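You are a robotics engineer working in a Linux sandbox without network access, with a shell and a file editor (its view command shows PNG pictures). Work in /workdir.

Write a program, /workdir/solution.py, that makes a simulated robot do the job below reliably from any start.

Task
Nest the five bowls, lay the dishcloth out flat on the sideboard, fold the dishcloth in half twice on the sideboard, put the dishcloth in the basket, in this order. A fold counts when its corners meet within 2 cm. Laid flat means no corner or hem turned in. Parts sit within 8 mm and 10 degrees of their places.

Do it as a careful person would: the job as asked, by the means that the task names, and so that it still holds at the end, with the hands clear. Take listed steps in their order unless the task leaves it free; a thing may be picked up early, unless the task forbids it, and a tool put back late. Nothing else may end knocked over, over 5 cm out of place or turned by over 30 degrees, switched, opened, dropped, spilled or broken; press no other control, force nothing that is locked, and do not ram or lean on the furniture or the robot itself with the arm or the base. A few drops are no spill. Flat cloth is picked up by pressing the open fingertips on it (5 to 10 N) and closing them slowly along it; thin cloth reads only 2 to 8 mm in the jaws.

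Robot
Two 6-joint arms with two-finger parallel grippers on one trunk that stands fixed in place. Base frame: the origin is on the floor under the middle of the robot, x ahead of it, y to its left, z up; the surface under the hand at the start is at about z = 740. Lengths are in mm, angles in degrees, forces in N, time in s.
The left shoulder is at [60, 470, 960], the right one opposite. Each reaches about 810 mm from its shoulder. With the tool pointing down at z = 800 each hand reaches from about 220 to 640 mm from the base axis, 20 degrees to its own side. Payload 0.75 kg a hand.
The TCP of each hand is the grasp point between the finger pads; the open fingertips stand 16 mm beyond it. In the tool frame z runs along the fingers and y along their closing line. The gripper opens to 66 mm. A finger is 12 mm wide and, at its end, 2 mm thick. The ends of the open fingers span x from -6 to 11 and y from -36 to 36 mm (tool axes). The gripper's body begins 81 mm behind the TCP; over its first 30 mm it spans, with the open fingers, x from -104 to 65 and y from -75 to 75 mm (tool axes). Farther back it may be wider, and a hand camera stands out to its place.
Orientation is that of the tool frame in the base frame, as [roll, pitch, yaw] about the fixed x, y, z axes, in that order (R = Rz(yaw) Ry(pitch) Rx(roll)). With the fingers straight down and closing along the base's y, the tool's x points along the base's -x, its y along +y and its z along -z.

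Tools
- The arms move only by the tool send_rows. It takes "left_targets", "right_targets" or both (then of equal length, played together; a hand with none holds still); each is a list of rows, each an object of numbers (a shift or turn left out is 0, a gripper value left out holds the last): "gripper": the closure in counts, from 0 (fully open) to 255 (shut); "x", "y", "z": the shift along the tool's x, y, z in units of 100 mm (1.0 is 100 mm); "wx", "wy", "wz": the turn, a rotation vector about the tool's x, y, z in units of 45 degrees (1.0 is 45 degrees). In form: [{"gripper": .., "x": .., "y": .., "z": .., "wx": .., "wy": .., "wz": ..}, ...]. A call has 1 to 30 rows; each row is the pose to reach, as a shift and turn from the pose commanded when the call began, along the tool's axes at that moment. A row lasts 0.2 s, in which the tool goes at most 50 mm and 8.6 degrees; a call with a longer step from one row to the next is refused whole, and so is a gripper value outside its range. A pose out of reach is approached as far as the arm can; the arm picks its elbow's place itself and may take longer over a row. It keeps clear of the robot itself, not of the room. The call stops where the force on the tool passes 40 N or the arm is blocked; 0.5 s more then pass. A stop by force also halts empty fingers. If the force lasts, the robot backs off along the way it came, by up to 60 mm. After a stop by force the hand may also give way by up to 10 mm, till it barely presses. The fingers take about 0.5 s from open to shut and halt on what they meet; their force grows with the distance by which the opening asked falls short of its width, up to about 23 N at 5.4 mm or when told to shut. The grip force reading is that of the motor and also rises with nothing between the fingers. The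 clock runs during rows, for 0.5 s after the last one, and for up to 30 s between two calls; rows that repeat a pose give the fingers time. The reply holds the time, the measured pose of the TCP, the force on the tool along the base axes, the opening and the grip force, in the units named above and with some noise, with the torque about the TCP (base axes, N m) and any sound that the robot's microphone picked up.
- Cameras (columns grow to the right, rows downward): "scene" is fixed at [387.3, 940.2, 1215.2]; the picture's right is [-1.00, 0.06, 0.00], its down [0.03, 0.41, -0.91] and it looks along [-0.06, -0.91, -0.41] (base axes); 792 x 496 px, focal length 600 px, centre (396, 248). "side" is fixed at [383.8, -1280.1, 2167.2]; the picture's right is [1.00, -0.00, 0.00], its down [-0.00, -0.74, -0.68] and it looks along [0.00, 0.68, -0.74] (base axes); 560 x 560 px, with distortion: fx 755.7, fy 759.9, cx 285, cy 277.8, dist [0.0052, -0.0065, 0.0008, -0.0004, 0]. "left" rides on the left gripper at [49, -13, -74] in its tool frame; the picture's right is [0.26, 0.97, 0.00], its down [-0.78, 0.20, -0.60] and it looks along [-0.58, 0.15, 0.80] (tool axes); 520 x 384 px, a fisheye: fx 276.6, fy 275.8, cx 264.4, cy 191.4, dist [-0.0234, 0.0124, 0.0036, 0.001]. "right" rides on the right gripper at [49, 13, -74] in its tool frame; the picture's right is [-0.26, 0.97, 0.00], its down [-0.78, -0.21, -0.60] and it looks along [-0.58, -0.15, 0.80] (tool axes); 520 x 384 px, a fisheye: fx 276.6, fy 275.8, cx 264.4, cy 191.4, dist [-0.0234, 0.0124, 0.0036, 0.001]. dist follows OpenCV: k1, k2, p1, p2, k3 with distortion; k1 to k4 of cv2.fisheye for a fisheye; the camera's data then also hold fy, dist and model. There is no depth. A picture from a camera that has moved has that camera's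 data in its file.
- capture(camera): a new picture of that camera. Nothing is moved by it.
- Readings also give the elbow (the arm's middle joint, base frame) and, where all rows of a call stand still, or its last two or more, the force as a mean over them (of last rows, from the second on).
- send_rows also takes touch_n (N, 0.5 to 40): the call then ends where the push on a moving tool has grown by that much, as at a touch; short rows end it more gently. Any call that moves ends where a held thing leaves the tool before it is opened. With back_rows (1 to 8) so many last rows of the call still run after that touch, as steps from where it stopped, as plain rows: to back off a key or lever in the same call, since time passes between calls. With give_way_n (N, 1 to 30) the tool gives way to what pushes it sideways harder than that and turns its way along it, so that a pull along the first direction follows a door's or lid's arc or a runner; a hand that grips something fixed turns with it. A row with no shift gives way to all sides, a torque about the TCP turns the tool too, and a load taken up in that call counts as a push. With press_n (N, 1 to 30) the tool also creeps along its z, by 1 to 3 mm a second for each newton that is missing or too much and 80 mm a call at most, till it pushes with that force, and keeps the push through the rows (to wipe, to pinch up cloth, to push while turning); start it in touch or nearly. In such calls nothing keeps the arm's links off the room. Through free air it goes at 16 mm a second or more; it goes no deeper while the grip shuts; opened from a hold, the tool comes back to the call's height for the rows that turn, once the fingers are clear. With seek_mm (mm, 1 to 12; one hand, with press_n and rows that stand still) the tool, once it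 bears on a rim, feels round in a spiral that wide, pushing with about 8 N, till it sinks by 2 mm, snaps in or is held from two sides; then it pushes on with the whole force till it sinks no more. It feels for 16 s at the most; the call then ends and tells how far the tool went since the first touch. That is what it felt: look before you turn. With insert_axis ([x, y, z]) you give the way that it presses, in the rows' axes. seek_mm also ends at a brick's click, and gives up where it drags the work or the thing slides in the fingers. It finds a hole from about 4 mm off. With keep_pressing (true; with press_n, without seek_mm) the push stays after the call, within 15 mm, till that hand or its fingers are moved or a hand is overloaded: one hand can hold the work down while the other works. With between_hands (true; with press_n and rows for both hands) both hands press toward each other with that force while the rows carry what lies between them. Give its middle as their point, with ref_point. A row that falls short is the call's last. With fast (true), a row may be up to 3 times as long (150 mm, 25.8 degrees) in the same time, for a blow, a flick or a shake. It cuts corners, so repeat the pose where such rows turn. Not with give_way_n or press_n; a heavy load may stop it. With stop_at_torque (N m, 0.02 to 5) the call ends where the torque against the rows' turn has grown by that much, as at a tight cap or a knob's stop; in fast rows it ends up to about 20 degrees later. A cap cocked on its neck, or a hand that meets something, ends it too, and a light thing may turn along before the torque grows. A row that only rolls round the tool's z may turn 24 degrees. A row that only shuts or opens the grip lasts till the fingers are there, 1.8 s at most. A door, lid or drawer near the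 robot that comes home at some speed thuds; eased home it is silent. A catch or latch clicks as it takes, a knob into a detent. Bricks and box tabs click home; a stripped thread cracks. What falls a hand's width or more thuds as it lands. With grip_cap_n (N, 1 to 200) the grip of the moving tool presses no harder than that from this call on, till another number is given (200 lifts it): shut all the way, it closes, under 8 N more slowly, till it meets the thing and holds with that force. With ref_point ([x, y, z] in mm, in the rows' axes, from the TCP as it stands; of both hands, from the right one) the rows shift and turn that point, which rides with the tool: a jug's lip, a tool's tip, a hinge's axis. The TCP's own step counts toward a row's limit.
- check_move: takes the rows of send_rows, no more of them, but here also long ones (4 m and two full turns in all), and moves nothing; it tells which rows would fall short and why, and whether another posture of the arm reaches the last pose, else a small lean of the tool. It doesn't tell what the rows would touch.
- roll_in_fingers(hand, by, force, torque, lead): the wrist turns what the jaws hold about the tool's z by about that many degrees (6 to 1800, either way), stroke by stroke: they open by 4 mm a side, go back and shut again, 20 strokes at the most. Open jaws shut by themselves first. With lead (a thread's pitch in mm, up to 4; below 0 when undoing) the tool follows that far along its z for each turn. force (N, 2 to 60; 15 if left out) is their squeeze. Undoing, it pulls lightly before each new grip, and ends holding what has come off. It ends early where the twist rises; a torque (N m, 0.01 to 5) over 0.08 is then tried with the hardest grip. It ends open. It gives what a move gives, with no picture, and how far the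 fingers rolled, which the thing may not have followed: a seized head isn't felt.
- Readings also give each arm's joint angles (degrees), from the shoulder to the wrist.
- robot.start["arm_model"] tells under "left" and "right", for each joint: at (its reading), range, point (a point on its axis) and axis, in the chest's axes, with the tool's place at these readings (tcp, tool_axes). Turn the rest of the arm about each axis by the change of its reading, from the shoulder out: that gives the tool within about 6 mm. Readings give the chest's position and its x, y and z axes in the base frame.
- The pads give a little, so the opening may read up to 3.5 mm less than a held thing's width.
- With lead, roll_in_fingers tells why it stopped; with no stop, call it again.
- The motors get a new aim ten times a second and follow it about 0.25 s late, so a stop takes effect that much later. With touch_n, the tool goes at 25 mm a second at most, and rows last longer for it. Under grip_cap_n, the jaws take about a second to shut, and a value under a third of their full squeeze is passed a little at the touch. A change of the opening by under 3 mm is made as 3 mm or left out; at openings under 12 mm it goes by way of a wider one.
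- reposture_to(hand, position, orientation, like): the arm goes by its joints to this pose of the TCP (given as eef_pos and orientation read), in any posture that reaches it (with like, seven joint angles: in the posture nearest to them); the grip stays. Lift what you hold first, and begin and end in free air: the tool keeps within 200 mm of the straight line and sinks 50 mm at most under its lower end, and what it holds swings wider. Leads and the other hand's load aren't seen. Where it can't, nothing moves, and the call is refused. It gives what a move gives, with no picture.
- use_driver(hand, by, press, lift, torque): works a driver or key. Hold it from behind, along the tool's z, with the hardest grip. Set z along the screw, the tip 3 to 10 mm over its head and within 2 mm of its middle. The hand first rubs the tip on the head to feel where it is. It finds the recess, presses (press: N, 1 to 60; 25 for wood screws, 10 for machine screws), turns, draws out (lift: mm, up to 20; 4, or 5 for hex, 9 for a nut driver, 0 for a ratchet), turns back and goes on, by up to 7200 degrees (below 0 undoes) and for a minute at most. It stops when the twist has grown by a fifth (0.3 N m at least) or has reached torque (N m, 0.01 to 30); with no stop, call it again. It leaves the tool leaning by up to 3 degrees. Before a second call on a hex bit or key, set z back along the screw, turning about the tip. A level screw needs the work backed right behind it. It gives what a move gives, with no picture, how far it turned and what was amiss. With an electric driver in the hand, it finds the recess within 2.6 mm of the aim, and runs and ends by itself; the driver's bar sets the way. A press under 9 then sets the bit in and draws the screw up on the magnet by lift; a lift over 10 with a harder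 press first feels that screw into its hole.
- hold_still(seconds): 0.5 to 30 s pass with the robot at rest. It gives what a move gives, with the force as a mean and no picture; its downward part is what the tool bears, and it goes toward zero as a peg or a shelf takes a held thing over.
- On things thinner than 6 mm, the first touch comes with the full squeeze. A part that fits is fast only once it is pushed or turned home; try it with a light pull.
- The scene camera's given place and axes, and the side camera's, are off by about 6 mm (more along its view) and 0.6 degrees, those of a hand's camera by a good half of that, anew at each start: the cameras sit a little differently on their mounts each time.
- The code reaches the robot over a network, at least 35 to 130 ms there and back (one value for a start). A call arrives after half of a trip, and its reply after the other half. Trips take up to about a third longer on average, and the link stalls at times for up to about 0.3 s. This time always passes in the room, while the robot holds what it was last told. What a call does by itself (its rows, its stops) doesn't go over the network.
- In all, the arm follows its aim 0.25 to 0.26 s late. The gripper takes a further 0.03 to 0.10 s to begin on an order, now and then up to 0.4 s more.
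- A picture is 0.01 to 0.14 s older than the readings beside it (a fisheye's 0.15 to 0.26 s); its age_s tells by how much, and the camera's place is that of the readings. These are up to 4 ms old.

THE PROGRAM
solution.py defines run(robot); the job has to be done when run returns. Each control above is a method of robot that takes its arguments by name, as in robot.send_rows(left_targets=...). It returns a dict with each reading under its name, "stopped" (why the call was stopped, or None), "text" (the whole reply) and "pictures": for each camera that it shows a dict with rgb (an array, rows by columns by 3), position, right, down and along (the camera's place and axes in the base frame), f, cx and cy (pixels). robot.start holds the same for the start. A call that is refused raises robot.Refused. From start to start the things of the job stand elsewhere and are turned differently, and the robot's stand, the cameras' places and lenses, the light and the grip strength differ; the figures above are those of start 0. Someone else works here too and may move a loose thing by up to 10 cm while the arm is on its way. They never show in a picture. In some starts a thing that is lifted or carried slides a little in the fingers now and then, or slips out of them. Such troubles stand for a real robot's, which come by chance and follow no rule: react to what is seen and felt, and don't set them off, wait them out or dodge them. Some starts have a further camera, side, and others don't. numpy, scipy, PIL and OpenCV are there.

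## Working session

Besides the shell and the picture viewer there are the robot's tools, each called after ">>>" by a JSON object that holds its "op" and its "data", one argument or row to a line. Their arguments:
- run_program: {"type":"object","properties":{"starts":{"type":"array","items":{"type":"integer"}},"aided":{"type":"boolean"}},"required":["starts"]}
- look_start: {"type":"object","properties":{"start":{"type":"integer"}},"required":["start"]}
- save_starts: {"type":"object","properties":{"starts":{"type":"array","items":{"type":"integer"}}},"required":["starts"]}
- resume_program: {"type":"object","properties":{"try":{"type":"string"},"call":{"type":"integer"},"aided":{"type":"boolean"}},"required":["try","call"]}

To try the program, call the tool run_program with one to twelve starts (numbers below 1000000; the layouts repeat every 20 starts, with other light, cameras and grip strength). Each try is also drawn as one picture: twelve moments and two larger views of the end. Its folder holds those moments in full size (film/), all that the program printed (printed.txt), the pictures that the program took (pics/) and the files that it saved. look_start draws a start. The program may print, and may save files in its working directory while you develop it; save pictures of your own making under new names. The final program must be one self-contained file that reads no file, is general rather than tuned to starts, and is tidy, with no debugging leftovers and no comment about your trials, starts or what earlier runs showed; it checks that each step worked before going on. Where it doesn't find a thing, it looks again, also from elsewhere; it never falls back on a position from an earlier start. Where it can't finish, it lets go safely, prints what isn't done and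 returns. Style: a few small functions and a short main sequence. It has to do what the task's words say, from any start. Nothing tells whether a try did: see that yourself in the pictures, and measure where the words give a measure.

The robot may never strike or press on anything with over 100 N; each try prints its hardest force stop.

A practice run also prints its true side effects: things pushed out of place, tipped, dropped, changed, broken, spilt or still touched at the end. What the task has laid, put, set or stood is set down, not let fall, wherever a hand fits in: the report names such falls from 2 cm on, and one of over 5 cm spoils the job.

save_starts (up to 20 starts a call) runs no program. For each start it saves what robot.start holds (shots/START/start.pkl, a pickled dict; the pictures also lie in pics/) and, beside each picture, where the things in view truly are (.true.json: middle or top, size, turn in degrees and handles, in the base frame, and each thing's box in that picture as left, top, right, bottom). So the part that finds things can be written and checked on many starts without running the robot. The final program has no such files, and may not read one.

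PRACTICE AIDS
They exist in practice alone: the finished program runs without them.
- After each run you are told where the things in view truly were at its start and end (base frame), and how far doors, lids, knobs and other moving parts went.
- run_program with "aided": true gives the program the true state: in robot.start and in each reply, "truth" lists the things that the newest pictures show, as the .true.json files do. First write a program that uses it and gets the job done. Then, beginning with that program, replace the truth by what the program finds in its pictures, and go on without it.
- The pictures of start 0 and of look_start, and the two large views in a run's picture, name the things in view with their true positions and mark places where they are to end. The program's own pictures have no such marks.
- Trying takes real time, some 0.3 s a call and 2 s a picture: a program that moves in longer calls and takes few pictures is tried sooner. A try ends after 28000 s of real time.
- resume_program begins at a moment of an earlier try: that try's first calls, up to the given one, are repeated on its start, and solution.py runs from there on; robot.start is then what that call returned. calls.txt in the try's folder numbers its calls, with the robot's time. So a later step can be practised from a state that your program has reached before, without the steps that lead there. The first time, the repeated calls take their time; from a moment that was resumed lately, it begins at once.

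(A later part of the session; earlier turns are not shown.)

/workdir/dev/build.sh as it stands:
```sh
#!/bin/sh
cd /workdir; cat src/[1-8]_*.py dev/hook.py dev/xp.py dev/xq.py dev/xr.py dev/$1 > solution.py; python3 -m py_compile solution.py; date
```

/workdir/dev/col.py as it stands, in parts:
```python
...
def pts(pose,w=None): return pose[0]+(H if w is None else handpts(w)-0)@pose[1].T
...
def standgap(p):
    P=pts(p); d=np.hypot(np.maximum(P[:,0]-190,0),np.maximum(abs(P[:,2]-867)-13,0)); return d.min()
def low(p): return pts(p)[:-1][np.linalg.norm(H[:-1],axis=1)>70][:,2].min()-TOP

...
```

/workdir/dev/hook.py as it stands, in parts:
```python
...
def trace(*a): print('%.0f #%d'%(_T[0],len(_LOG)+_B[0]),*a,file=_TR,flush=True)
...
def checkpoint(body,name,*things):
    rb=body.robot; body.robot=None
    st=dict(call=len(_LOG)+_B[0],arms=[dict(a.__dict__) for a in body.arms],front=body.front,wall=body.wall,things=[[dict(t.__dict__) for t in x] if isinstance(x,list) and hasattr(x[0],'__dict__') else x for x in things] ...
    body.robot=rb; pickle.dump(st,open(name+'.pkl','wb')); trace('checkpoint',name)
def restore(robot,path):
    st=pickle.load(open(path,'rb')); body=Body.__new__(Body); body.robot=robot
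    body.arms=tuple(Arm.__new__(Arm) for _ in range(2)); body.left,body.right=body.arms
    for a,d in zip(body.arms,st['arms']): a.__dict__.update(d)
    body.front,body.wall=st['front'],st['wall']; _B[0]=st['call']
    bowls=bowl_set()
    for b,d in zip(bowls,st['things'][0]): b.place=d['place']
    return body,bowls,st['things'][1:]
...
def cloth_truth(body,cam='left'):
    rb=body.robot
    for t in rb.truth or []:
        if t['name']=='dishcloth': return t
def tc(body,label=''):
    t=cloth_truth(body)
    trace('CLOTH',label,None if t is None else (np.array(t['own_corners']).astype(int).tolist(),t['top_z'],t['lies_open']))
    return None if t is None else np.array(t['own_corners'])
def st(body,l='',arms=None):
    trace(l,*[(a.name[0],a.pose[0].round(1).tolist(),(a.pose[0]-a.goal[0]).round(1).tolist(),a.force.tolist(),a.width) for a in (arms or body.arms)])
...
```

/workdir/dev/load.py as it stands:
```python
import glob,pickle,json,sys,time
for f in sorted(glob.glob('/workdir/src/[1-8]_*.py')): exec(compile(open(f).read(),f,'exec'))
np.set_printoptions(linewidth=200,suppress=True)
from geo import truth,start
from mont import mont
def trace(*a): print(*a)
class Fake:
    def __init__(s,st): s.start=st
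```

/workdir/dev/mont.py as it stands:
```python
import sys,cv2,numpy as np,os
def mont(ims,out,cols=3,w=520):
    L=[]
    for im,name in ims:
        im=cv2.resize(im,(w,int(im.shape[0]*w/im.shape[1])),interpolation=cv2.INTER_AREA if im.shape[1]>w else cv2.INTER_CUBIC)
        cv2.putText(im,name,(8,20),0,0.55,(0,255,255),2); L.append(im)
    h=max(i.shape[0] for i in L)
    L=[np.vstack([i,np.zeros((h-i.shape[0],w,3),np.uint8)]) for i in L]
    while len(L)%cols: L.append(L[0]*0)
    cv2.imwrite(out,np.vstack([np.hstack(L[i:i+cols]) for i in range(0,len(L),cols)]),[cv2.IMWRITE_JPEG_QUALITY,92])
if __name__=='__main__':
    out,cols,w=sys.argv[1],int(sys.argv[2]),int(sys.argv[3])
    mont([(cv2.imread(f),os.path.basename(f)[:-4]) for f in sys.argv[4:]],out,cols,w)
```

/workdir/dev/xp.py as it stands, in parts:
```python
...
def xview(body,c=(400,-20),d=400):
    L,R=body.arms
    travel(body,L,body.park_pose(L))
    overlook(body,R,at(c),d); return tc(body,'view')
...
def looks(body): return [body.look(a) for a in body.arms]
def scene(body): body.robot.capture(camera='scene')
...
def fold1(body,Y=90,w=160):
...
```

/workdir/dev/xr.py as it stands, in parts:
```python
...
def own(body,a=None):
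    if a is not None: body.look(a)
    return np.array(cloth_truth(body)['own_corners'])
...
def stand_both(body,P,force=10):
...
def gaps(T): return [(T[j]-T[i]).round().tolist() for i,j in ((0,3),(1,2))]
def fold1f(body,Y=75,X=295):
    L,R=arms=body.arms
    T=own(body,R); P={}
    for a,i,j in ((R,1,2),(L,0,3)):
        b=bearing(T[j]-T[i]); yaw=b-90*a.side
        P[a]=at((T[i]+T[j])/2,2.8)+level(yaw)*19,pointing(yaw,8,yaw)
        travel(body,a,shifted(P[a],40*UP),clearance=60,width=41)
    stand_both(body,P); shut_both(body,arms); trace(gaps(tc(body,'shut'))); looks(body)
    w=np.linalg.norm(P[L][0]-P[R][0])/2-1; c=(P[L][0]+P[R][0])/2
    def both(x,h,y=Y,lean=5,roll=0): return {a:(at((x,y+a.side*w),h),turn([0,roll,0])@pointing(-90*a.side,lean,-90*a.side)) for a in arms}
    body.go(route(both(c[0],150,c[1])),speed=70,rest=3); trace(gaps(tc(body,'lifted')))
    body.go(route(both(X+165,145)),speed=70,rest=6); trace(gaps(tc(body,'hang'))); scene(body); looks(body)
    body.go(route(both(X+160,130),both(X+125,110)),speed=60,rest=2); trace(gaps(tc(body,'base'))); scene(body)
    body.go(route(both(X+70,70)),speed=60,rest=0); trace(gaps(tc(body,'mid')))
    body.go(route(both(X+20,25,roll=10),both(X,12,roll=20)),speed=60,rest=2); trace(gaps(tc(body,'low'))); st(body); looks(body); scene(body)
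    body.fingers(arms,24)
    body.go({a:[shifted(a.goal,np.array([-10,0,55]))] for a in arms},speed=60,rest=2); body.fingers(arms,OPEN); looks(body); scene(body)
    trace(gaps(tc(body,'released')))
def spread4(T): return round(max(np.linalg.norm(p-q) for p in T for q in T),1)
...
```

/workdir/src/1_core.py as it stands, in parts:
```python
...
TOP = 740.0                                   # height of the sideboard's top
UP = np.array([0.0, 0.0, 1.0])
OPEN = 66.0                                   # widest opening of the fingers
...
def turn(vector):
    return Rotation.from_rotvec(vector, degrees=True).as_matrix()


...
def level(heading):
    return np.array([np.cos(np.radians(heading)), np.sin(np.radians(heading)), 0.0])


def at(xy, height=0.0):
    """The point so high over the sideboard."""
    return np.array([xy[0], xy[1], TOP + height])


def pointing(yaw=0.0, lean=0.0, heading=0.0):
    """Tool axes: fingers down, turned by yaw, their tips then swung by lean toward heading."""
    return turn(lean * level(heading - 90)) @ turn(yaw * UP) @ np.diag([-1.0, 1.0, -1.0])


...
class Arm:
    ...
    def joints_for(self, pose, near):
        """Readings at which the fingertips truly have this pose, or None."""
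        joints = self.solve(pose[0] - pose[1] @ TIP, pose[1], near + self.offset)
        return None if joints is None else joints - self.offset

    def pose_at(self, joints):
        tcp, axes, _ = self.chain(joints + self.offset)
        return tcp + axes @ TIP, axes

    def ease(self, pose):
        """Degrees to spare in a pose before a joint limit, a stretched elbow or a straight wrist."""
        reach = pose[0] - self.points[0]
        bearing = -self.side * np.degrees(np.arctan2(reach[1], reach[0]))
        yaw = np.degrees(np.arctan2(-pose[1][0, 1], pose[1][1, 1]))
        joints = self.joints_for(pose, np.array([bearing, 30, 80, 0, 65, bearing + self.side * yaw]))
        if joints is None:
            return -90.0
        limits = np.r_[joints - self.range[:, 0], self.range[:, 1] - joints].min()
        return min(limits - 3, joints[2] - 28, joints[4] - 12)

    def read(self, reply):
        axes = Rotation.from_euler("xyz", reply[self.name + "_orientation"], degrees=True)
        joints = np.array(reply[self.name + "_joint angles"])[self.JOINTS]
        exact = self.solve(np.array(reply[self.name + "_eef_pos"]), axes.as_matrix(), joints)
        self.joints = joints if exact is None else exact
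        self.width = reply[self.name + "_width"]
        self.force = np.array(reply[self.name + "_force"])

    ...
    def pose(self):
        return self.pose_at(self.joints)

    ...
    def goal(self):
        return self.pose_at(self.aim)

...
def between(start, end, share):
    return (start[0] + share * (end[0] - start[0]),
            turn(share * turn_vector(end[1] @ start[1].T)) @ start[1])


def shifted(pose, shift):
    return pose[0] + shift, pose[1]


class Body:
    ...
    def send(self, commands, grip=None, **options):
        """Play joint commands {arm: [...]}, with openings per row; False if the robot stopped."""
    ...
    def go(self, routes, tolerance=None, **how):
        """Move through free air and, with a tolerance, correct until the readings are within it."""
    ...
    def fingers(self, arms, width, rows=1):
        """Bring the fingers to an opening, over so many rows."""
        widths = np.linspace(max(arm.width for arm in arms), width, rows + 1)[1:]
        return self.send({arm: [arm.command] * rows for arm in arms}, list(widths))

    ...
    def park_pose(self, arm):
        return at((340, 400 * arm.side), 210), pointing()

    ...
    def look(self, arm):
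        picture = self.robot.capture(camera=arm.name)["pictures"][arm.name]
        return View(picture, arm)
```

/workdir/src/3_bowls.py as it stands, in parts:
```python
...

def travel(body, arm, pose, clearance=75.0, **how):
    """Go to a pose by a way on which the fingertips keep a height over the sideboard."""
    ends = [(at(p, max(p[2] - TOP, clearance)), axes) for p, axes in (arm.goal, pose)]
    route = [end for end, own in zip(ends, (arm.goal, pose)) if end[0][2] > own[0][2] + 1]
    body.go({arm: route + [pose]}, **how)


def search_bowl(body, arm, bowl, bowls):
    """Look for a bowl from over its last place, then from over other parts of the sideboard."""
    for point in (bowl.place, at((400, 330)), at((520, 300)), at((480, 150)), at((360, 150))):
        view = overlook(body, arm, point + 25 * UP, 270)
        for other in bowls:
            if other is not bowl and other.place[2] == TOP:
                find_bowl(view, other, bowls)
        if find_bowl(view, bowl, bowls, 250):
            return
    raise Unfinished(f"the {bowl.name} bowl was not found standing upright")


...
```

View /workdir/v/a.jpg

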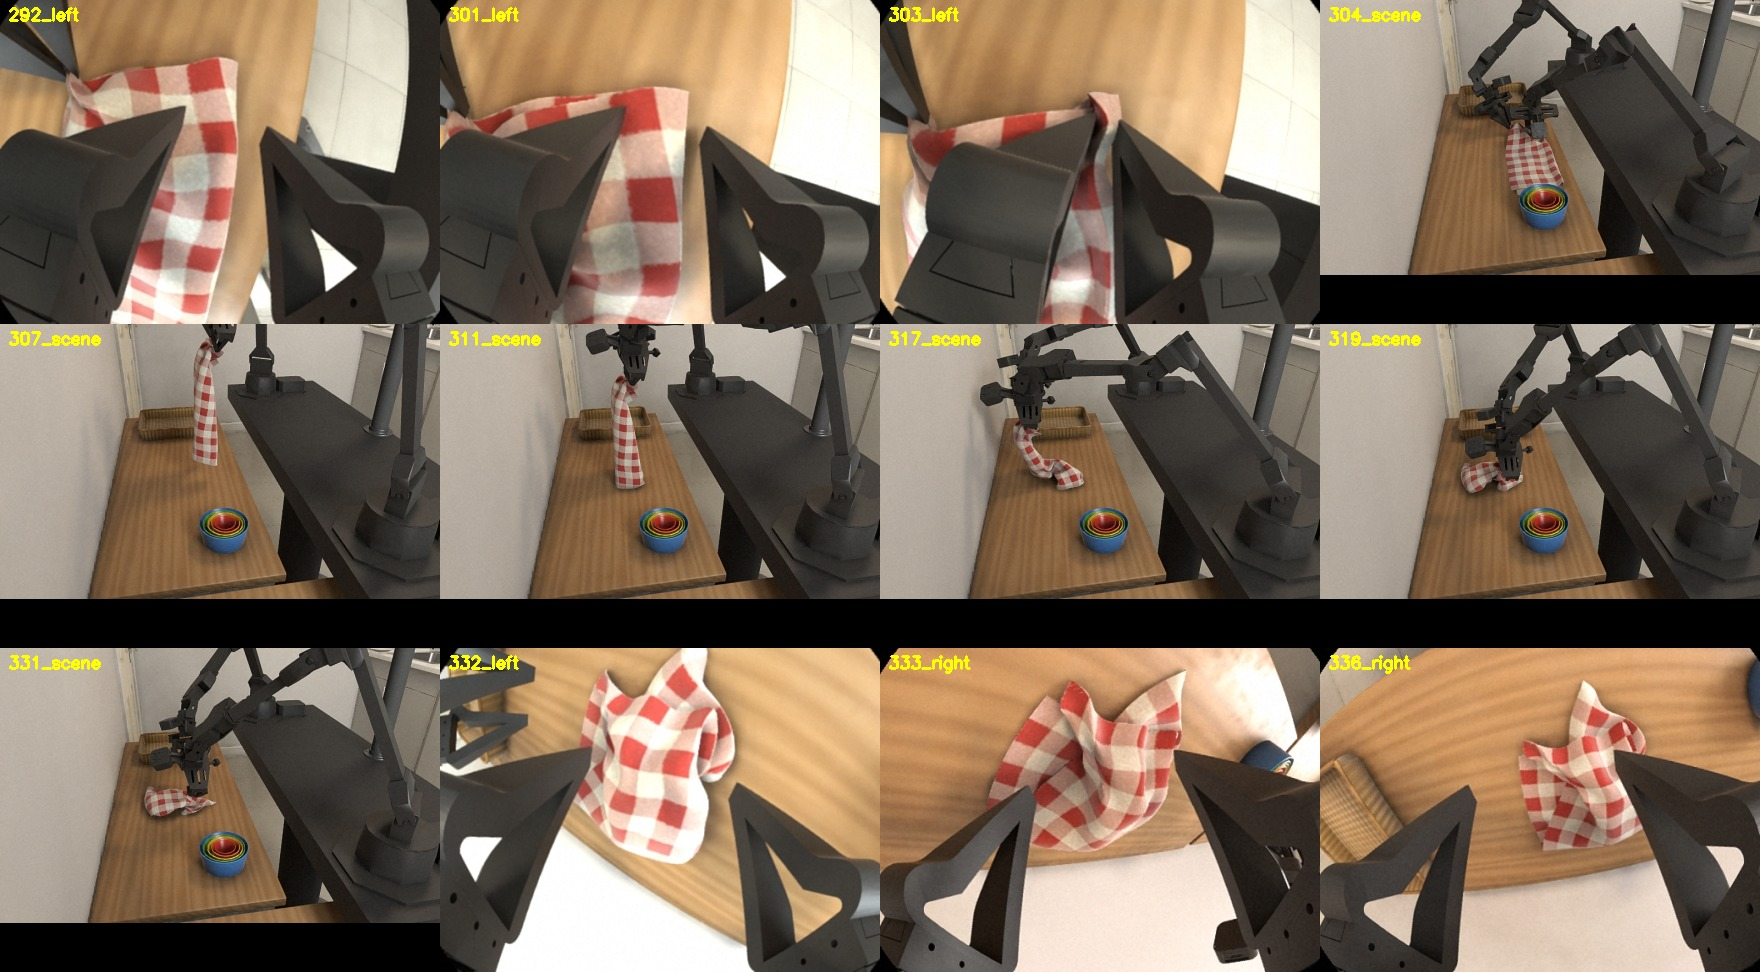

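```bash
cd /workdir
cat >> dev/xr.py <<'E'
def pinch_test(body,a,xy,force,step,rep,width=41,yaw=-180):
    P=at(xy,4.5),pointing(yaw,5,0)
    travel(body,a,shifted(P,40*UP),clearance=60,width=width)
    stand_both(body,{a:P},force); T0=own(body,a)
    for k in range(3):
        ws=[w for w in np.arange(a.width-step,12,-step) for _ in range(rep)]+[0,0]
        if body.send({a:[a.command]*len(ws)},ws): break
    st(body,'shut',[a]); T=own(body,a); trace('moved',(T-T0).round().tolist())
    body.go({a:[shifted(P,25*UP)]},speed=40,rest=2); T=own(body,a); trace('up',a.width,(T-T0).round().tolist())
    body.go({a:[shifted(P,4*UP)]},speed=40); body.fingers([a],width); body.go({a:[shifted(P,60*UP)]},speed=60)
E
cat > dev/m22.py <<'E'
def main(robot):
    body,BOWLS,_=restore(robot,'/workdir/runs/038_start18/fold1.pkl')
    L,R=body.arms
    travel(body,R,body.park_pose(R))
    pinch_test(body,L,(392,193),22,7,1)
    pinch_test(body,L,(390,75),5,3.2,2)
    travel(body,L,body.park_pose(L))
    pinch_test(body,R,(388,-40),16,3.2,3,yaw=180)
E
sh dev/build.sh m22.py
```

```text
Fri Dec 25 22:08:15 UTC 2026
```

>>> {"op": "resume_program", "data": {
  "try": "038_start18",
  "call": 234,
  "aided": true
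}}

```text
start 18: the program ran to its end; ended at 349 s after 2 calls; force stops 0; side effects: none; picture: runs/041_start18/film.png
truly, at the start (base frame, mm): blue prep bowl middle [361.0, 168.0, 765.0], turned -100.0 degrees; green prep bowl middle [542.0, 362.0, 763.0], turned -95.0 degrees; yellow prep bowl middle [396.0, 384.0, 761.0], turned -90.0 degrees; orange prep bowl middle [585.0, 124.0, 759.0], turned -90.0 degrees; red prep bowl middle [557.0, 233.0, 757.0], turned -62.0 degrees; dishcloth middle [417.0, -27.0, 753.0], its own corners [[337.0, 77.0, 741.0], [332.0, -116.0, 741.0], [520.0, -131.0, 751.0], [513.0, 61.0, 741.0]], 40% lying open; sideboard top [448.0, -30.0, 740.0], turned 90.0 degrees; cloth basket top [440.0, -355.0, 744.0], turned -90.0 degrees; basket middle [440.0, -355.0, 762.0], turned -90.0 degrees
truly, at the end (base frame, mm): blue prep bowl middle [361.0, 317.0, 765.0], turned -99.0 degrees; green prep bowl middle [361.0, 319.0, 767.0], turned -89.0 degrees; yellow prep bowl middle [359.0, 320.0, 769.0], turned -88.0 degrees; orange prep bowl middle [357.0, 318.0, 771.0], turned -164.0 degrees; red prep bowl middle [358.0, 317.0, 773.0], turned -56.0 degrees; dishcloth middle [350.0, 72.0, 743.0], its own corners [[410.0, 259.0, 741.0], [407.0, -102.0, 741.0], [410.0, -110.0, 743.0], [416.0, 249.0, 743.0]], 53% lying open; sideboard top [448.0, -30.0, 740.0], turned 90.0 degrees; cloth basket top [440.0, -357.0, 744.0], turned -90.0 degrees; basket middle [440.0, -357.0, 762.0], turned -90.0 degrees
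^^^^^^^^^^^^^^^^^^^^^^^^
  File "solution.py", line 606, in travel
    body.go({arm: route + [pose]}, **how)
    ~~~~~~~^^^^^^^^^^^^^^^^^^^^^^^^^^^^^^
  File "solution.py", line 243, in go
    raise Unfinished("an arm met something on its way")
<run_path>.Unfinished: an arm met something on its way
```

```bash
cd /workdir && r=runs/041_start18; cat $r/trace.txt | cut -c1-260; rm -f v/a.jpg; python3 dev/mont.py v/a.jpg 3 520 $(ls $r/pics/*.png | tail -9)
```

```text
349 #236 !! send_rows left hand out of reach, approached as far as the arm can: row 21 (row 21: joint 6 at its end (1 is at the shoulder); short by 12.0 mm and 7.0 degrees)
349 #236 Traceback (most recent call last):
  File "solution.py", line 808, in run
    try: main(Tap(robot))
         ~~~~^^^^^^^^^^^^
  File "solution.py", line 1315, in main
    pinch_test(body,L,(392,193),22,7,1)
    ~~~~~~~~~~^^^^^^^^^^^^^^^^^^^^^^^^^
  File "solution.py", line 1303, in pinch_test
    travel(body,a,shifted(P,40*UP),clearance=60,width=width)
    ~~~~~~^^^^^^^^^^^^^^^^^^^^^^^^^^^^^^^^^^^^^^^^^^^^^^^^^^
  File "solution.py", line 606, in travel
    body.go({arm: route + [pose]}, **how)
    ~~~~~~~^^^^^^^^^^^^^^^^^^^^^^^^^^^^^^
  File "solution.py", line 243, in go
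    raise Unfinished("an arm met something on its way")
<run_path>.Unfinished: an arm met something on its way
```

View /workdir/v/a.jpg

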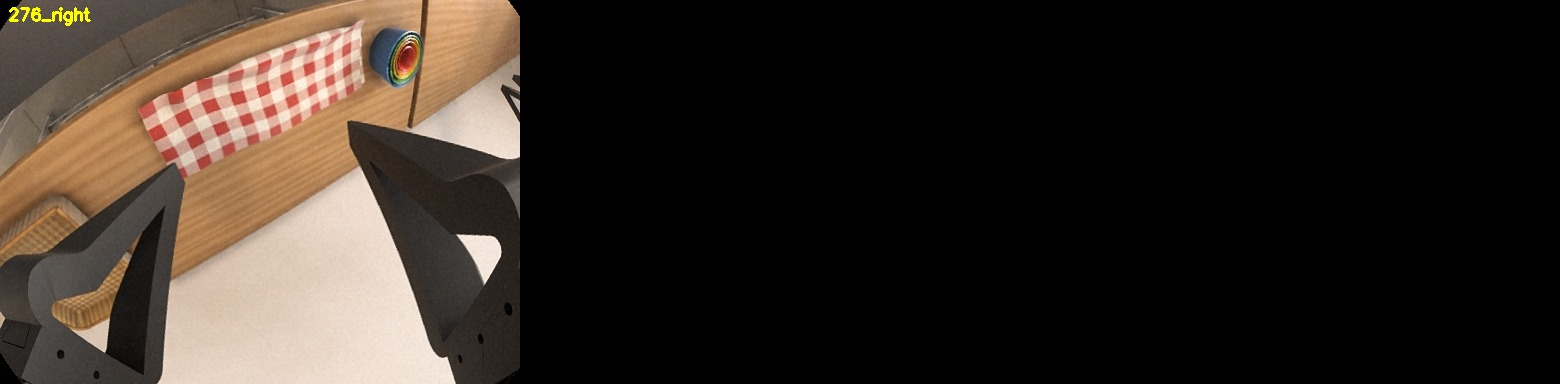

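```bash
cd /workdir && python3 - <<'E'
s=open('src/1_core.py').read()
old=s[s.index("    def ease(self, pose):"):s.index("    def read(self, reply):")]
new='''    def posture(self, pose):
        """Readings for a pose with the elbow up and the wrist not wound round, or None."""
        reach = pose[0] - self.points[0]
        bearing = -self.side * np.degrees(np.arctan2(reach[1], reach[0]))
        yaw = np.degrees(np.arctan2(-pose[1][0, 1], pose[1][1, 1]))
        joints = self.joints_for(pose, np.array([bearing, 30, 80, 0, 65, bearing + self.side * yaw]))
        return None if joints is None else (joints + 180) % 360 - 180

    def ease(self, pose):
        """Degrees to spare in a pose before a joint limit, a stretched elbow or a straight wrist."""
        joints = self.posture(pose)
        if joints is None:
            return -90.0
        limits = np.r_[joints - self.range[:, 0], self.range[:, 1] - joints].min()
        return min(limits - 3, joints[2] - 28, joints[4] - 12)

'''
s=s.replace(old,new); open('src/1_core.py','w').write(s)
s=open('src/3_bowls.py').read()
old=s[s.index("def travel("):s.index("def search_bowl(")]
new='''def travel(body, arm, pose, clearance=75.0, **how):
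    """Go to a pose by a way on which the fingertips keep a height over the sideboard."""
    start, end = [(at(p, max(p[2] - TOP, clearance)), axes) for p, axes in (arm.goal, pose)]
    route = [start] if start[0][2] > arm.goal[0][2] + 1 else []
    joints = arm.posture(pose)
    if joints is not None and abs(joints - arm.aim)[5] > 80:
        for share in (1 / 3, 2 / 3):
            route.append((between(start, end, share)[0], arm.pose_at(arm.aim + share * (joints - arm.aim))[1]))
    route += [end] if end[0][2] > pose[0][2] + 1 else []
    body.go({arm: route + [pose]}, **how)


'''
s=s.replace(old,new); open('src/3_bowls.py','w').write(s)
E
sh dev/build.sh m22.py
```

```text
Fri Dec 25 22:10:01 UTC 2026
```

>>> {"op": "resume_program", "data": {
  "try": "038_start18",
  "call": 234,
  "aided": true
}}

```text
start 18: the program ran to its end; ended at 426 s after 50 calls; force stops 0; side effects: none; picture: runs/042_start18/film.png
truly, at the start (base frame, mm): blue prep bowl middle [361.0, 168.0, 765.0], turned -100.0 degrees; green prep bowl middle [542.0, 362.0, 763.0], turned -95.0 degrees; yellow prep bowl middle [396.0, 384.0, 761.0], turned -90.0 degrees; orange prep bowl middle [585.0, 124.0, 759.0], turned -90.0 degrees; red prep bowl middle [557.0, 233.0, 757.0], turned -62.0 degrees; dishcloth middle [417.0, -27.0, 753.0], its own corners [[337.0, 77.0, 741.0], [332.0, -116.0, 741.0], [520.0, -131.0, 751.0], [513.0, 61.0, 741.0]], 40% lying open; sideboard top [448.0, -30.0, 740.0], turned 90.0 degrees; cloth basket top [440.0, -355.0, 744.0], turned -90.0 degrees; basket middle [440.0, -355.0, 762.0], turned -90.0 degrees
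truly, at the end (base frame, mm): blue prep bowl middle [361.0, 317.0, 765.0], turned -99.0 degrees; green prep bowl middle [361.0, 319.0, 767.0], turned -89.0 degrees; yellow prep bowl middle [359.0, 320.0, 769.0], turned -88.0 degrees; orange prep bowl middle [357.0, 318.0, 771.0], turned -164.0 degrees; red prep bowl middle [358.0, 317.0, 773.0], turned -56.0 degrees; dishcloth middle [358.0, 79.0, 745.0], its own corners [[423.0, 246.0, 741.0], [426.0, -70.0, 741.0], [419.0, -82.0, 761.0], [430.0, 222.0, 744.0]], 49% lying open; sideboard top [448.0, -30.0, 740.0], turned 90.0 degrees; cloth basket top [440.0, -357.0, 744.0], turned -90.0 degrees; basket middle [440.0, -357.0, 762.0], turned -90.0 degrees
```

```bash
cd /workdir && r=runs/042_start18; cat $r/trace.txt | cut -c1-260; rm -f v/a.jpg; python3 dev/mont.py v/a.jpg 3 520 $(ls $r/pics/*.png | tail -9)
```

```text
358 #243 stand 1 [([-1.7, 1.3, -1.1], [3.2, -3.6, 30.9], np.float64(-0.12))]
365 #245 shut ('l', [390.2, 195.3, 743.3], [-1.9, 2.3, -3.7], [1.2, -1.6, 28.6], 3.5)
365 #246 moved [[5.0, -11.0, 0.0], [7.0, 15.0, 0.0], [15.0, 24.0, -1.0], [-3.0, -17.0, -1.0]]
367 #248 up 2.5 [[7.0, -2.0, 0.0], [7.0, 15.0, 0.0], [15.0, 24.0, -1.0], [6.0, -33.0, -4.0]]
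383 #261 stand 1 [([0.6, -0.5, -0.0], [3.6, -4.4, 6.2], np.float64(-0.12))]
388 #263 shut ('l', [391.2, 75.1, 744.7], [1.2, 0.1, -2.4], [1.4, -3.3, 6.1], 4.7)
388 #264 moved [[2.0, -9.0, 0.0], [9.0, 21.0, 0.0], [9.0, 22.0, 0.0], [4.0, -5.0, 1.0]]
390 #266 up 4.6 [[5.0, -12.0, 0.0], [9.0, 26.0, 0.0], [9.0, 26.0, 0.0], [6.0, -8.0, 1.0]]
412 #275 stand 0 [([2.0, -0.9, -0.4], [2.6, 3.8, 31.9], np.float64(0.17))]
414 #277 !! send_rows stopped in row 5 (right hand): the held thing left the tool; the commanded pose is now the measured one
420 #278 shut ('r', [390.5, -40.9, 745.1], [0.2, -0.3, 0.8], [-1.4, -3.6, 0.7], 2.2)
420 #279 moved [[0.0, 0.0, 0.0], [-1.0, 6.0, 0.0], [-7.0, 9.0, 10.0], [0.0, 0.0, 0.0]]
421 #281 up 2.2 [[0.0, 0.0, 0.0], [3.0, -2.0, 0.0], [-7.0, 10.0, 39.0], [0.0, 0.0, 0.0]]
```

View /workdir/v/a.jpg

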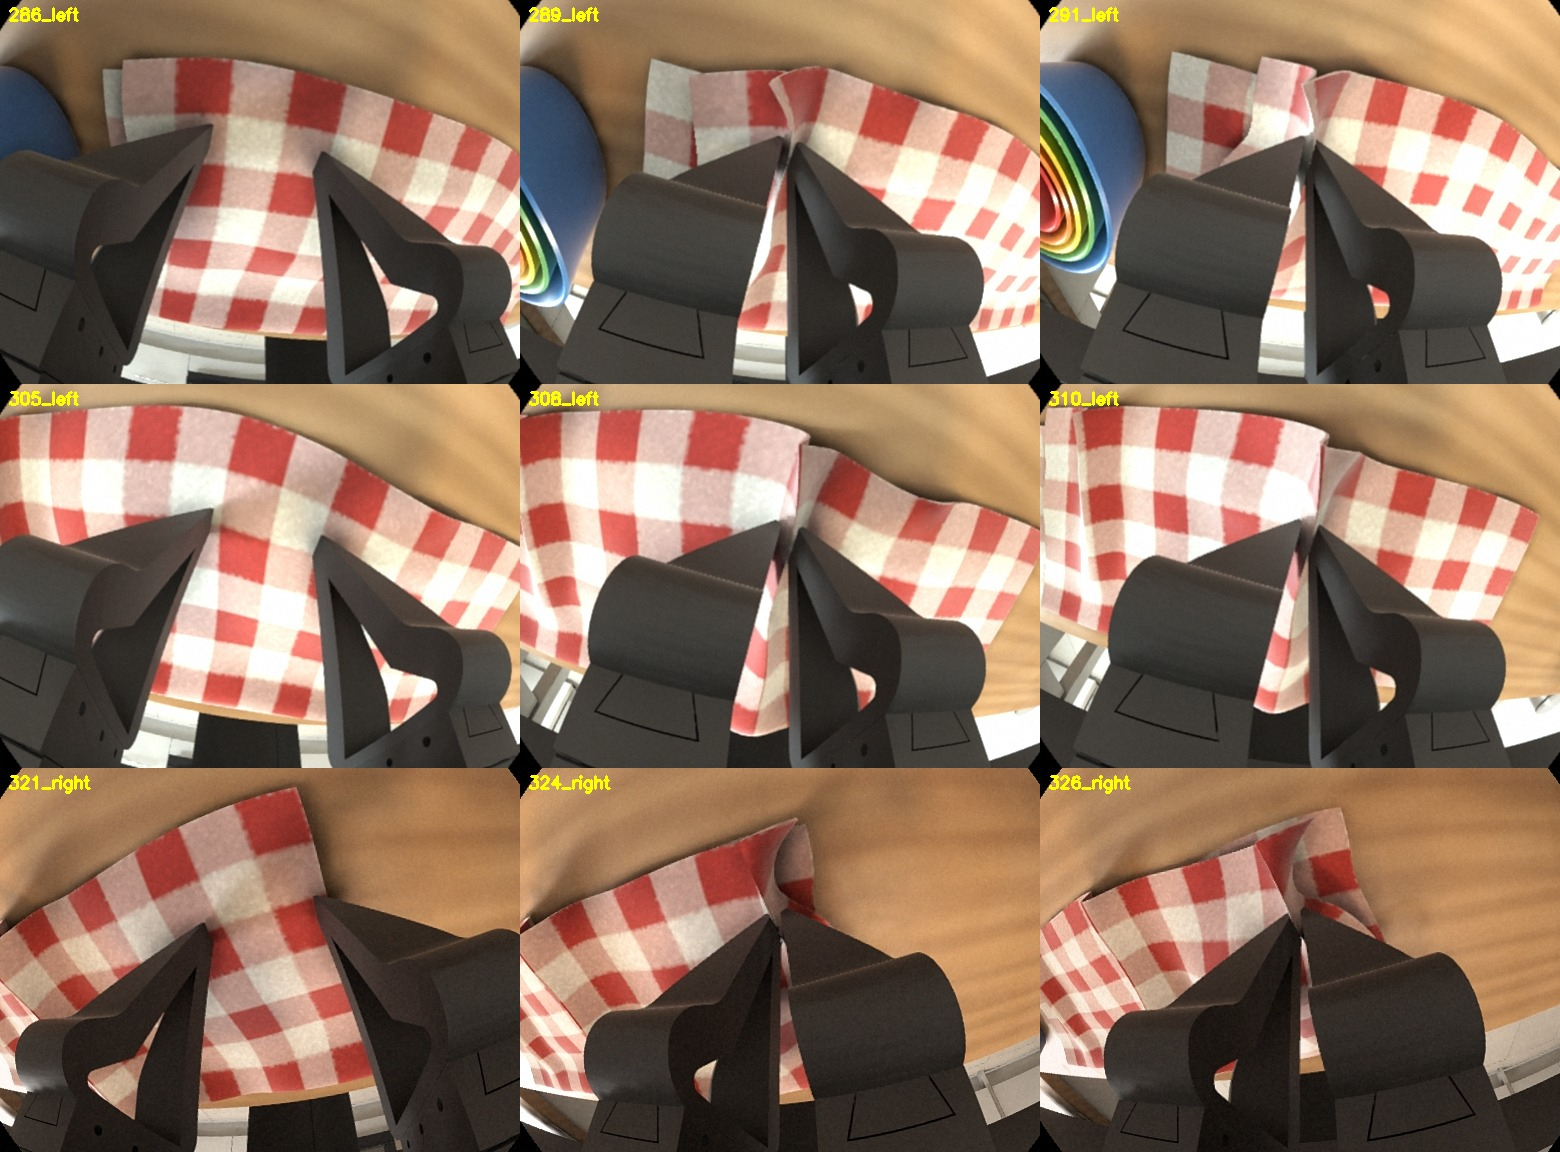

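```bash
cd /workdir
cat > dev/c5.py <<'E'
from col import *
L,R=body.arms
res=[]
for rot in (0,-12):
 for yc in (-10,-35):
  n=level(rot); C=at((275+abs(rot)*2.8,yc))
  near,far=C+19*n,C+116*n
  for first in ('far','near'):
    A,pa,B,pb=(R,far,L,near) if first=='far' else (L,near,R,far)
    secs=[]
    for fl in (0,180):
      for ln in (-15,-8,0,10,20):
        Q=pb+4*UP,pointing(rot+fl,ln,rot)
        e=B.ease(Q)
        if e>5 and standgap(Q)>12: secs.append((fl,ln,Q,e,cKDTree(np.vstack([pts(Q,41)]))))
    best=[]
    for fl in (0,180):
      for ln in (35,45,55):
        for hd in ((90,105,120,135) if first=='far' else (-90,-75,-60,-45)):
          P=pa+25*UP,pointing(rot+fl,ln,hd); e=A.ease(P)
          if e<4 or standgap(P)<12 or low(P)<12: continue
          PP=pts(P)
          for f2,l2,Q,e2,tr in secs: best.append((round(tr.query(PP)[0].min()),fl,ln,hd,round(e),round(low(P)),'|',f2,l2,round(e2),round(standgap(Q))))
    best.sort(reverse=True); print(rot,yc,first,best[:2],[b for b in best if b[2]<=45][:1])
E
cd dev && python3 c5.py
```

```text
0 -10 far [(26, 180, 45, 135, 6, 28, '|', 0, 20, 20, 16), (26, 0, 45, 135, 4, 25, '|', 0, 20, 20, 16)] [(26, 180, 45, 135, 6, 28, '|', 0, 20, 20, 16)]
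0 -10 near [(5, 0, 45, -90, 13, 29, '|', 0, 0, 8, 138), (4, 0, 35, -90, 10, 48, '|', 0, 0, 8, 138)] [(5, 0, 45, -90, 13, 29, '|', 0, 0, 8, 138)]
0 -35 far [(26, 180, 45, 135, 9, 28, '|', 0, 20, 15, 16), (26, 0, 45, 135, 8, 25, '|', 0, 20, 15, 16)] [(26, 180, 45, 135, 9, 28, '|', 0, 20, 15, 16)]
0 -35 near [(5, 0, 45, -90, 11, 29, '|', 0, 0, 13, 138), (5, 0, 45, -90, 11, 29, '|', 0, -8, 8, 151)] [(5, 0, 45, -90, 11, 29, '|', 0, 0, 13, 138)]
-12 -10 far [(29, 180, 45, 120, 12, 27, '|', 180, 0, 13, 25), (28, 180, 45, 120, 12, 27, '|', 0, 20, 19, 41)] [(29, 180, 45, 120, 12, 27, '|', 180, 0, 13, 25)]
-12 -10 near [(8, 180, 45, -90, 14, 24, '|', 0, 0, 8, 164), (5, 0, 35, -90, 14, 45, '|', 0, 0, 8, 164)] [(8, 180, 45, -90, 14, 24, '|', 0, 0, 8, 164)]
-12 -35 far [(48, 180, 45, 135, 7, 30, '|', 180, 0, 7, 25), (33, 0, 45, 135, 5, 27, '|', 0, 20, 15, 41)] [(48, 180, 45, 135, 7, 30, '|', 180, 0, 7, 25)]
-12 -35 near [(39, 0, 35, -45, 6, 48, '|', 0, -8, 9, 177), (22, 0, 35, -45, 6, 48, '|', 0, 0, 13, 164)] [(39, 0, 35, -45, 6, 48, '|', 0, -8, 9, 177)]
```

```bash
cd /workdir && python3 - <<'E'
s=open('dev/xr.py').read()
s=s.replace("def fold1f(body,Y=75,X=295):","def fold1f(body,Y=75,X=295,skew=0):").replace("P[a]=at((T[i]+T[j])/2,2.8)+level(yaw)*19,pointing(yaw,8,yaw)","P[a]=at((T[i]+T[j])/2,2.8)+level(yaw)*19,pointing(yaw+skew,8,yaw+skew)")
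s+='''
def soft_pinch(body,a,P,force=5,width=41,step=3.2,rep=2):
    stand_both(body,{a:P},force); T0=own(body,a)
    for k in range(3):
        ws=[w for w in np.arange(a.width-step,12,-step) for _ in range(rep)]+[0,0,0]
        if body.send({a:[a.command]*len(ws)},ws): break
    st(body,'shut',[a]); T=own(body,a); trace('moved',(T-T0).round().tolist())
def take_middle(body):
    L,R=arms=body.arms
    T=own(body,R); C=np.array(cloth_truth(body)['corners']); C=C[np.argsort(C[:,0])[:2]]
    n=bearing((T[0]+T[3]-T[1]-T[2]))-90; m=T.mean(0); crease=m-level(n)*((m-C.mean(0))@level(n)); trace('strip',n,m,crease)
    travel(body,L,(at((330,220),150),pointing(0)))
    P=at(m-level(n)*20,4.5),pointing(n+180,5,n)
    travel(body,R,shifted(P,40*UP),clearance=60,width=41)
    soft_pinch(body,R,P)
    body.go({R:[shifted(P,8*UP),(at(P[0],22),pointing(n+180,45,n+135))]},speed=40,rest=2); body.look(R); trace(R.width,gaps(tc(body,'leant')))
    Q=at(crease+level(n)*26,5+5.5*np.sin(np.radians(18))),pointing(n,18,n)
    travel(body,L,shifted(Q,np.array([0,70,30.])),clearance=40,width=41); body.go({L:[shifted(Q,22*UP)]},speed=70); body.look(L); scene(body)
    soft_pinch(body,L,Q); scene(body)
    return n
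def lay2(body,n,X=312,Y=0):
    L,R=arms=body.arms
    c0=(L.goal[0]+R.goal[0])/2; w=np.linalg.norm((R.goal[0]-L.goal[0])[:2])/2; trace('w',w)
    def pair(c,h,ang,f=1,roll=0):
        d=w*level(ang)[:2]; spin=turn([0,roll,0])
        return {L:(at(c-d,h),spin@pointing(ang,18+10*f,ang)),R:(at(c+d,h),spin@pointing(ang+180,45-17*f,ang+135+45*f))}
    def turned(f,h): return pair(c0[:2]+f*(np.array([430,Y])-c0[:2]),h,n+f*(-90-n),f)
    body.go(route(turned(0,30),turned(0,190)),speed=70,rest=3); trace(gaps(tc(body,'lifted'))); scene(body)
    def both(x,h,roll=0): return pair(np.array([x,Y]),h,-90,1,roll)
    body.go(route(turned(0.33,195),turned(0.66,195),turned(1,195),both(X+205,186)),speed=70,rest=6); T=tc(body,'hang'); st(body); scene(body); looks(body)
    body.go(route(both(X+200,170),both(X+165,150)),speed=60,rest=2); tc(body,'base'); scene(body)
    body.go(route(both(X+85,85)),speed=60,rest=0); tc(body,'mid')
    body.go(route(both(X+20,28,5),both(X,14,10)),speed=60,rest=2); trace(spread4(tc(body,'low'))); st(body); looks(body); scene(body)
    body.fingers(arms,24)
    body.go({a:[shifted(a.goal,np.array([-8,20*a.side,55]))] for a in arms},speed=60,rest=2); body.fingers(arms,OPEN); looks(body); scene(body)
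    trace(spread4(tc(body,'released')))
'''
open('dev/xr.py','w').write(s)
E
cat > dev/m23.py <<'E'
def main(robot):
    body,BOWLS,_=restore(robot,'/workdir/runs/036_start18/flat.pkl')
    fold1f(body,-30,305,-12)
    xview(body,(370,-30),330); trace(cloth_truth(body)['corners'])
    checkpoint(body,'fold1',BOWLS)
    n=take_middle(body)
    checkpoint(body,'taken',BOWLS,n)
    lay2(body,n)
    xview(body,(390,0),260); trace(cloth_truth(body)['corners'])
    checkpoint(body,'fold2',BOWLS)
E
sh dev/build.sh m23.py
```

```text
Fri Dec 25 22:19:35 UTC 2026
```

>>> {"op": "resume_program", "data": {
  "try": "036_start18",
  "call": 199,
  "aided": true
}}

```text
start 18: the program ran to its end; ended at 415 s after 76 calls; force stops 0; side effects: none; picture: runs/043_start18/film.png
truly, at the start (base frame, mm): blue prep bowl middle [361.0, 168.0, 765.0], turned -100.0 degrees; green prep bowl middle [542.0, 362.0, 763.0], turned -95.0 degrees; yellow prep bowl middle [396.0, 384.0, 761.0], turned -90.0 degrees; orange prep bowl middle [585.0, 124.0, 759.0], turned -90.0 degrees; red prep bowl middle [557.0, 233.0, 757.0], turned -62.0 degrees; dishcloth middle [417.0, -27.0, 753.0], its own corners [[337.0, 77.0, 741.0], [332.0, -116.0, 741.0], [520.0, -131.0, 751.0], [513.0, 61.0, 741.0]], 40% lying open; sideboard top [448.0, -30.0, 740.0], turned 90.0 degrees; cloth basket top [440.0, -355.0, 744.0], turned -90.0 degrees; basket middle [440.0, -355.0, 762.0], turned -90.0 degrees
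truly, at the end (base frame, mm): blue prep bowl middle [361.0, 317.0, 765.0], turned -99.0 degrees; green prep bowl middle [361.0, 319.0, 767.0], turned -89.0 degrees; yellow prep bowl middle [359.0, 320.0, 769.0], turned -88.0 degrees; orange prep bowl middle [357.0, 318.0, 771.0], turned -164.0 degrees; red prep bowl middle [358.0, 317.0, 773.0], turned -56.0 degrees; dishcloth middle [366.0, -10.0, 753.0], its own corners [[468.0, -36.0, 741.0], [431.0, -44.0, 762.0], [438.0, -34.0, 759.0], [474.0, -33.0, 742.0]], 25% lying open; sideboard top [448.0, -30.0, 740.0], turned 90.0 degrees; cloth basket top [440.0, -357.0, 744.0], turned -90.0 degrees; basket middle [440.0, -357.0, 762.0], turned -90.0 degrees
```

```bash
cd /workdir && r=runs/043_start18; cat $r/trace.txt | cut -c1-220 | grep -v "CLOTH \(mid\|base\)" | tail -n +3; rm -f v/a.jpg; python3 dev/mont.py v/a.jpg 4 440 $(ls $r/pics/*.png | tail -23 | head -8) $(ls $r/pics/*scene.png | tail -5) $(ls $r/pics/*left.png | tail -1) $(ls $r/pics/*right.png | tail -2)
```

```text
308 #206 CLOTH shut ([[304, 180, 744], [302, -181, 741], [540, -174, 741], [534, 186, 741]], 755.0, 0.88)
308 #206 [[230.0, 6.0, -3.0], [238.0, 7.0, 0.0]]
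312 #209 CLOTH lifted ([[410, 180, 768], [405, -180, 767], [410, -180, 764], [432, 178, 765]], 901.0, 0.11)
312 #209 [[22.0, -2.0, -3.0], [5.0, 0.0, -3.0]]
314 #210 CLOTH hang ([[463, 147, 763], [456, -212, 764], [462, -213, 761], [478, 146, 761]], 897.0, 0.13)
314 #210 [[15.0, -1.0, -2.0], [6.0, -1.0, -3.0]]
317 #214 [[18.0, -3.0, 0.0], [6.0, 1.0, 0.0]]
319 #216 [[18.0, -2.0, 0.0], [4.0, 0.0, 2.0]]
322 #217 CLOTH low ([[418, 140, 741], [406, -221, 741], [412, -221, 742], [427, 137, 742]], 764.0, 0.5)
322 #217 [[9.0, -3.0, 1.0], [6.0, 0.0, 1.0]]
322 #217  ('l', [305.9, 127.0, 753.7], [0.9, -2.2, 1.7], [-6.6, 4.6, 2.2], 2.8) ('r', [306.5, -186.4, 752.9], [1.5, 2.9, 0.9], [-4.3, -1.9, 3.6], 1.9)
328 #226 CLOTH released ([[417, 136, 741], [405, -224, 741], [411, -223, 742], [426, 134, 742]], 759.0, 0.53)
328 #226 [[9.0, -2.0, 1.0], [6.0, 1.0, 1.0]]
336 #229 CLOTH view ([[417, 136, 741], [405, -224, 741], [411, -223, 742], [426, 134, 742]], 759.0, 0.53)
336 #229 [[285.0, -217.0, 745.0], [411.0, -223.0, 742.0], [426.0, 134.0, 742.0], [288.0, 132.0, 753.0]]
336 #229 checkpoint fold1
336 #230 strip -2.1565626747147917 [414.75 -44.25 741.5 ] [286.61580015 -39.42486277 741.5       ]
348 #235 stand 0 [([-0.6, -1.7, -0.0], [-3.8, -4.9, 9.6], np.float64(0.22))]
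353 #237 !! send_rows stopped in row 16 (right hand): the held thing left the tool; the commanded pose is now the measured one
355 #238 shut ('r', [393.6, -42.9, 744.8], [0.0, 0.5, 0.3], [1.9, 3.7, 3.3], 2.2)
355 #239 moved [[9.0, -21.0, 0.0], [9.0, 13.0, 0.0], [15.0, 18.0, 1.0], [8.0, -22.0, 0.0]]
358 #241 CLOTH leant ([[425, 110, 741], [417, -200, 741], [431, -194, 743], [433, 106, 742]], 803.0, 0.42)
358 #241 2.2 [[8.0, -4.0, 1.0], [14.0, 6.0, 2.0]]
367 #249 stand 0 [([-0.2, 1.5, -1.0], [-3.5, 6.7, 8.6], np.float64(0.2))]
378 #251 shut ('l', [315.0, -38.4, 745.9], [2.4, 2.0, -3.3], [0.7, -1.2, 10.0], 5.0)
378 #252 moved [[-16.0, 0.0, 0.0], [0.0, 0.0, 0.0], [0.0, 0.0, 0.0], [-17.0, 1.0, 0.0]]
378 #253 checkpoint taken
378 #253 w 41.11328697005389
382 #254 CLOTH lifted ([[408, -12, 779], [395, -50, 776], [403, -37, 780], [400, 8, 793]], 958.0, 0.12)
382 #254 [[-8.0, 20.0, 14.0], [8.0, 13.0, 4.0]]
388 #256 CLOTH hang ([[552, -44, 776], [514, -40, 785], [531, -35, 786], [562, -44, 784]], 961.0, 0.11)
388 #256  ('l', [517.2, 42.3, 925.9], [0.2, 1.2, -0.1], [-12.0, 8.6, -1.3], 1.4) ('r', [518.6, -40.6, 937.3], [1.6, 0.6, 11.3], [-11.4, -8.0, -3.2], 2.2)
397 #263 CLOTH low ([[466, -38, 741], [430, -45, 763], [436, -35, 760], [472, -35, 742]], 790.0, 0.22)
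397 #263 48.0
397 #263  ('l', [317.1, 41.3, 755.1], [5.1, 0.2, 1.1], [1.5, 0.4, 1.8], 1.4) ('r', [318.5, -39.2, 764.5], [6.5, 1.9, 10.5], [0.5, -1.5, 2.6], 2.2)
406 #272 CLOTH released ([[468, -36, 741], [431, -44, 762], [438, -34, 759], [474, -33, 742]], 783.0, 0.25)
406 #272 48.7
415 #275 CLOTH view ([[468, -36, 741], [431, -44, 762], [438, -34, 759], [474, -33, 742]], 783.0, 0.25)
415 #275 [[280.0, 39.0, 743.0], [312.0, -66.0, 753.0], [474.0, -33.0, 742.0], [423.0, 93.0, 741.0]]
415 #275 checkpoint fold2
```

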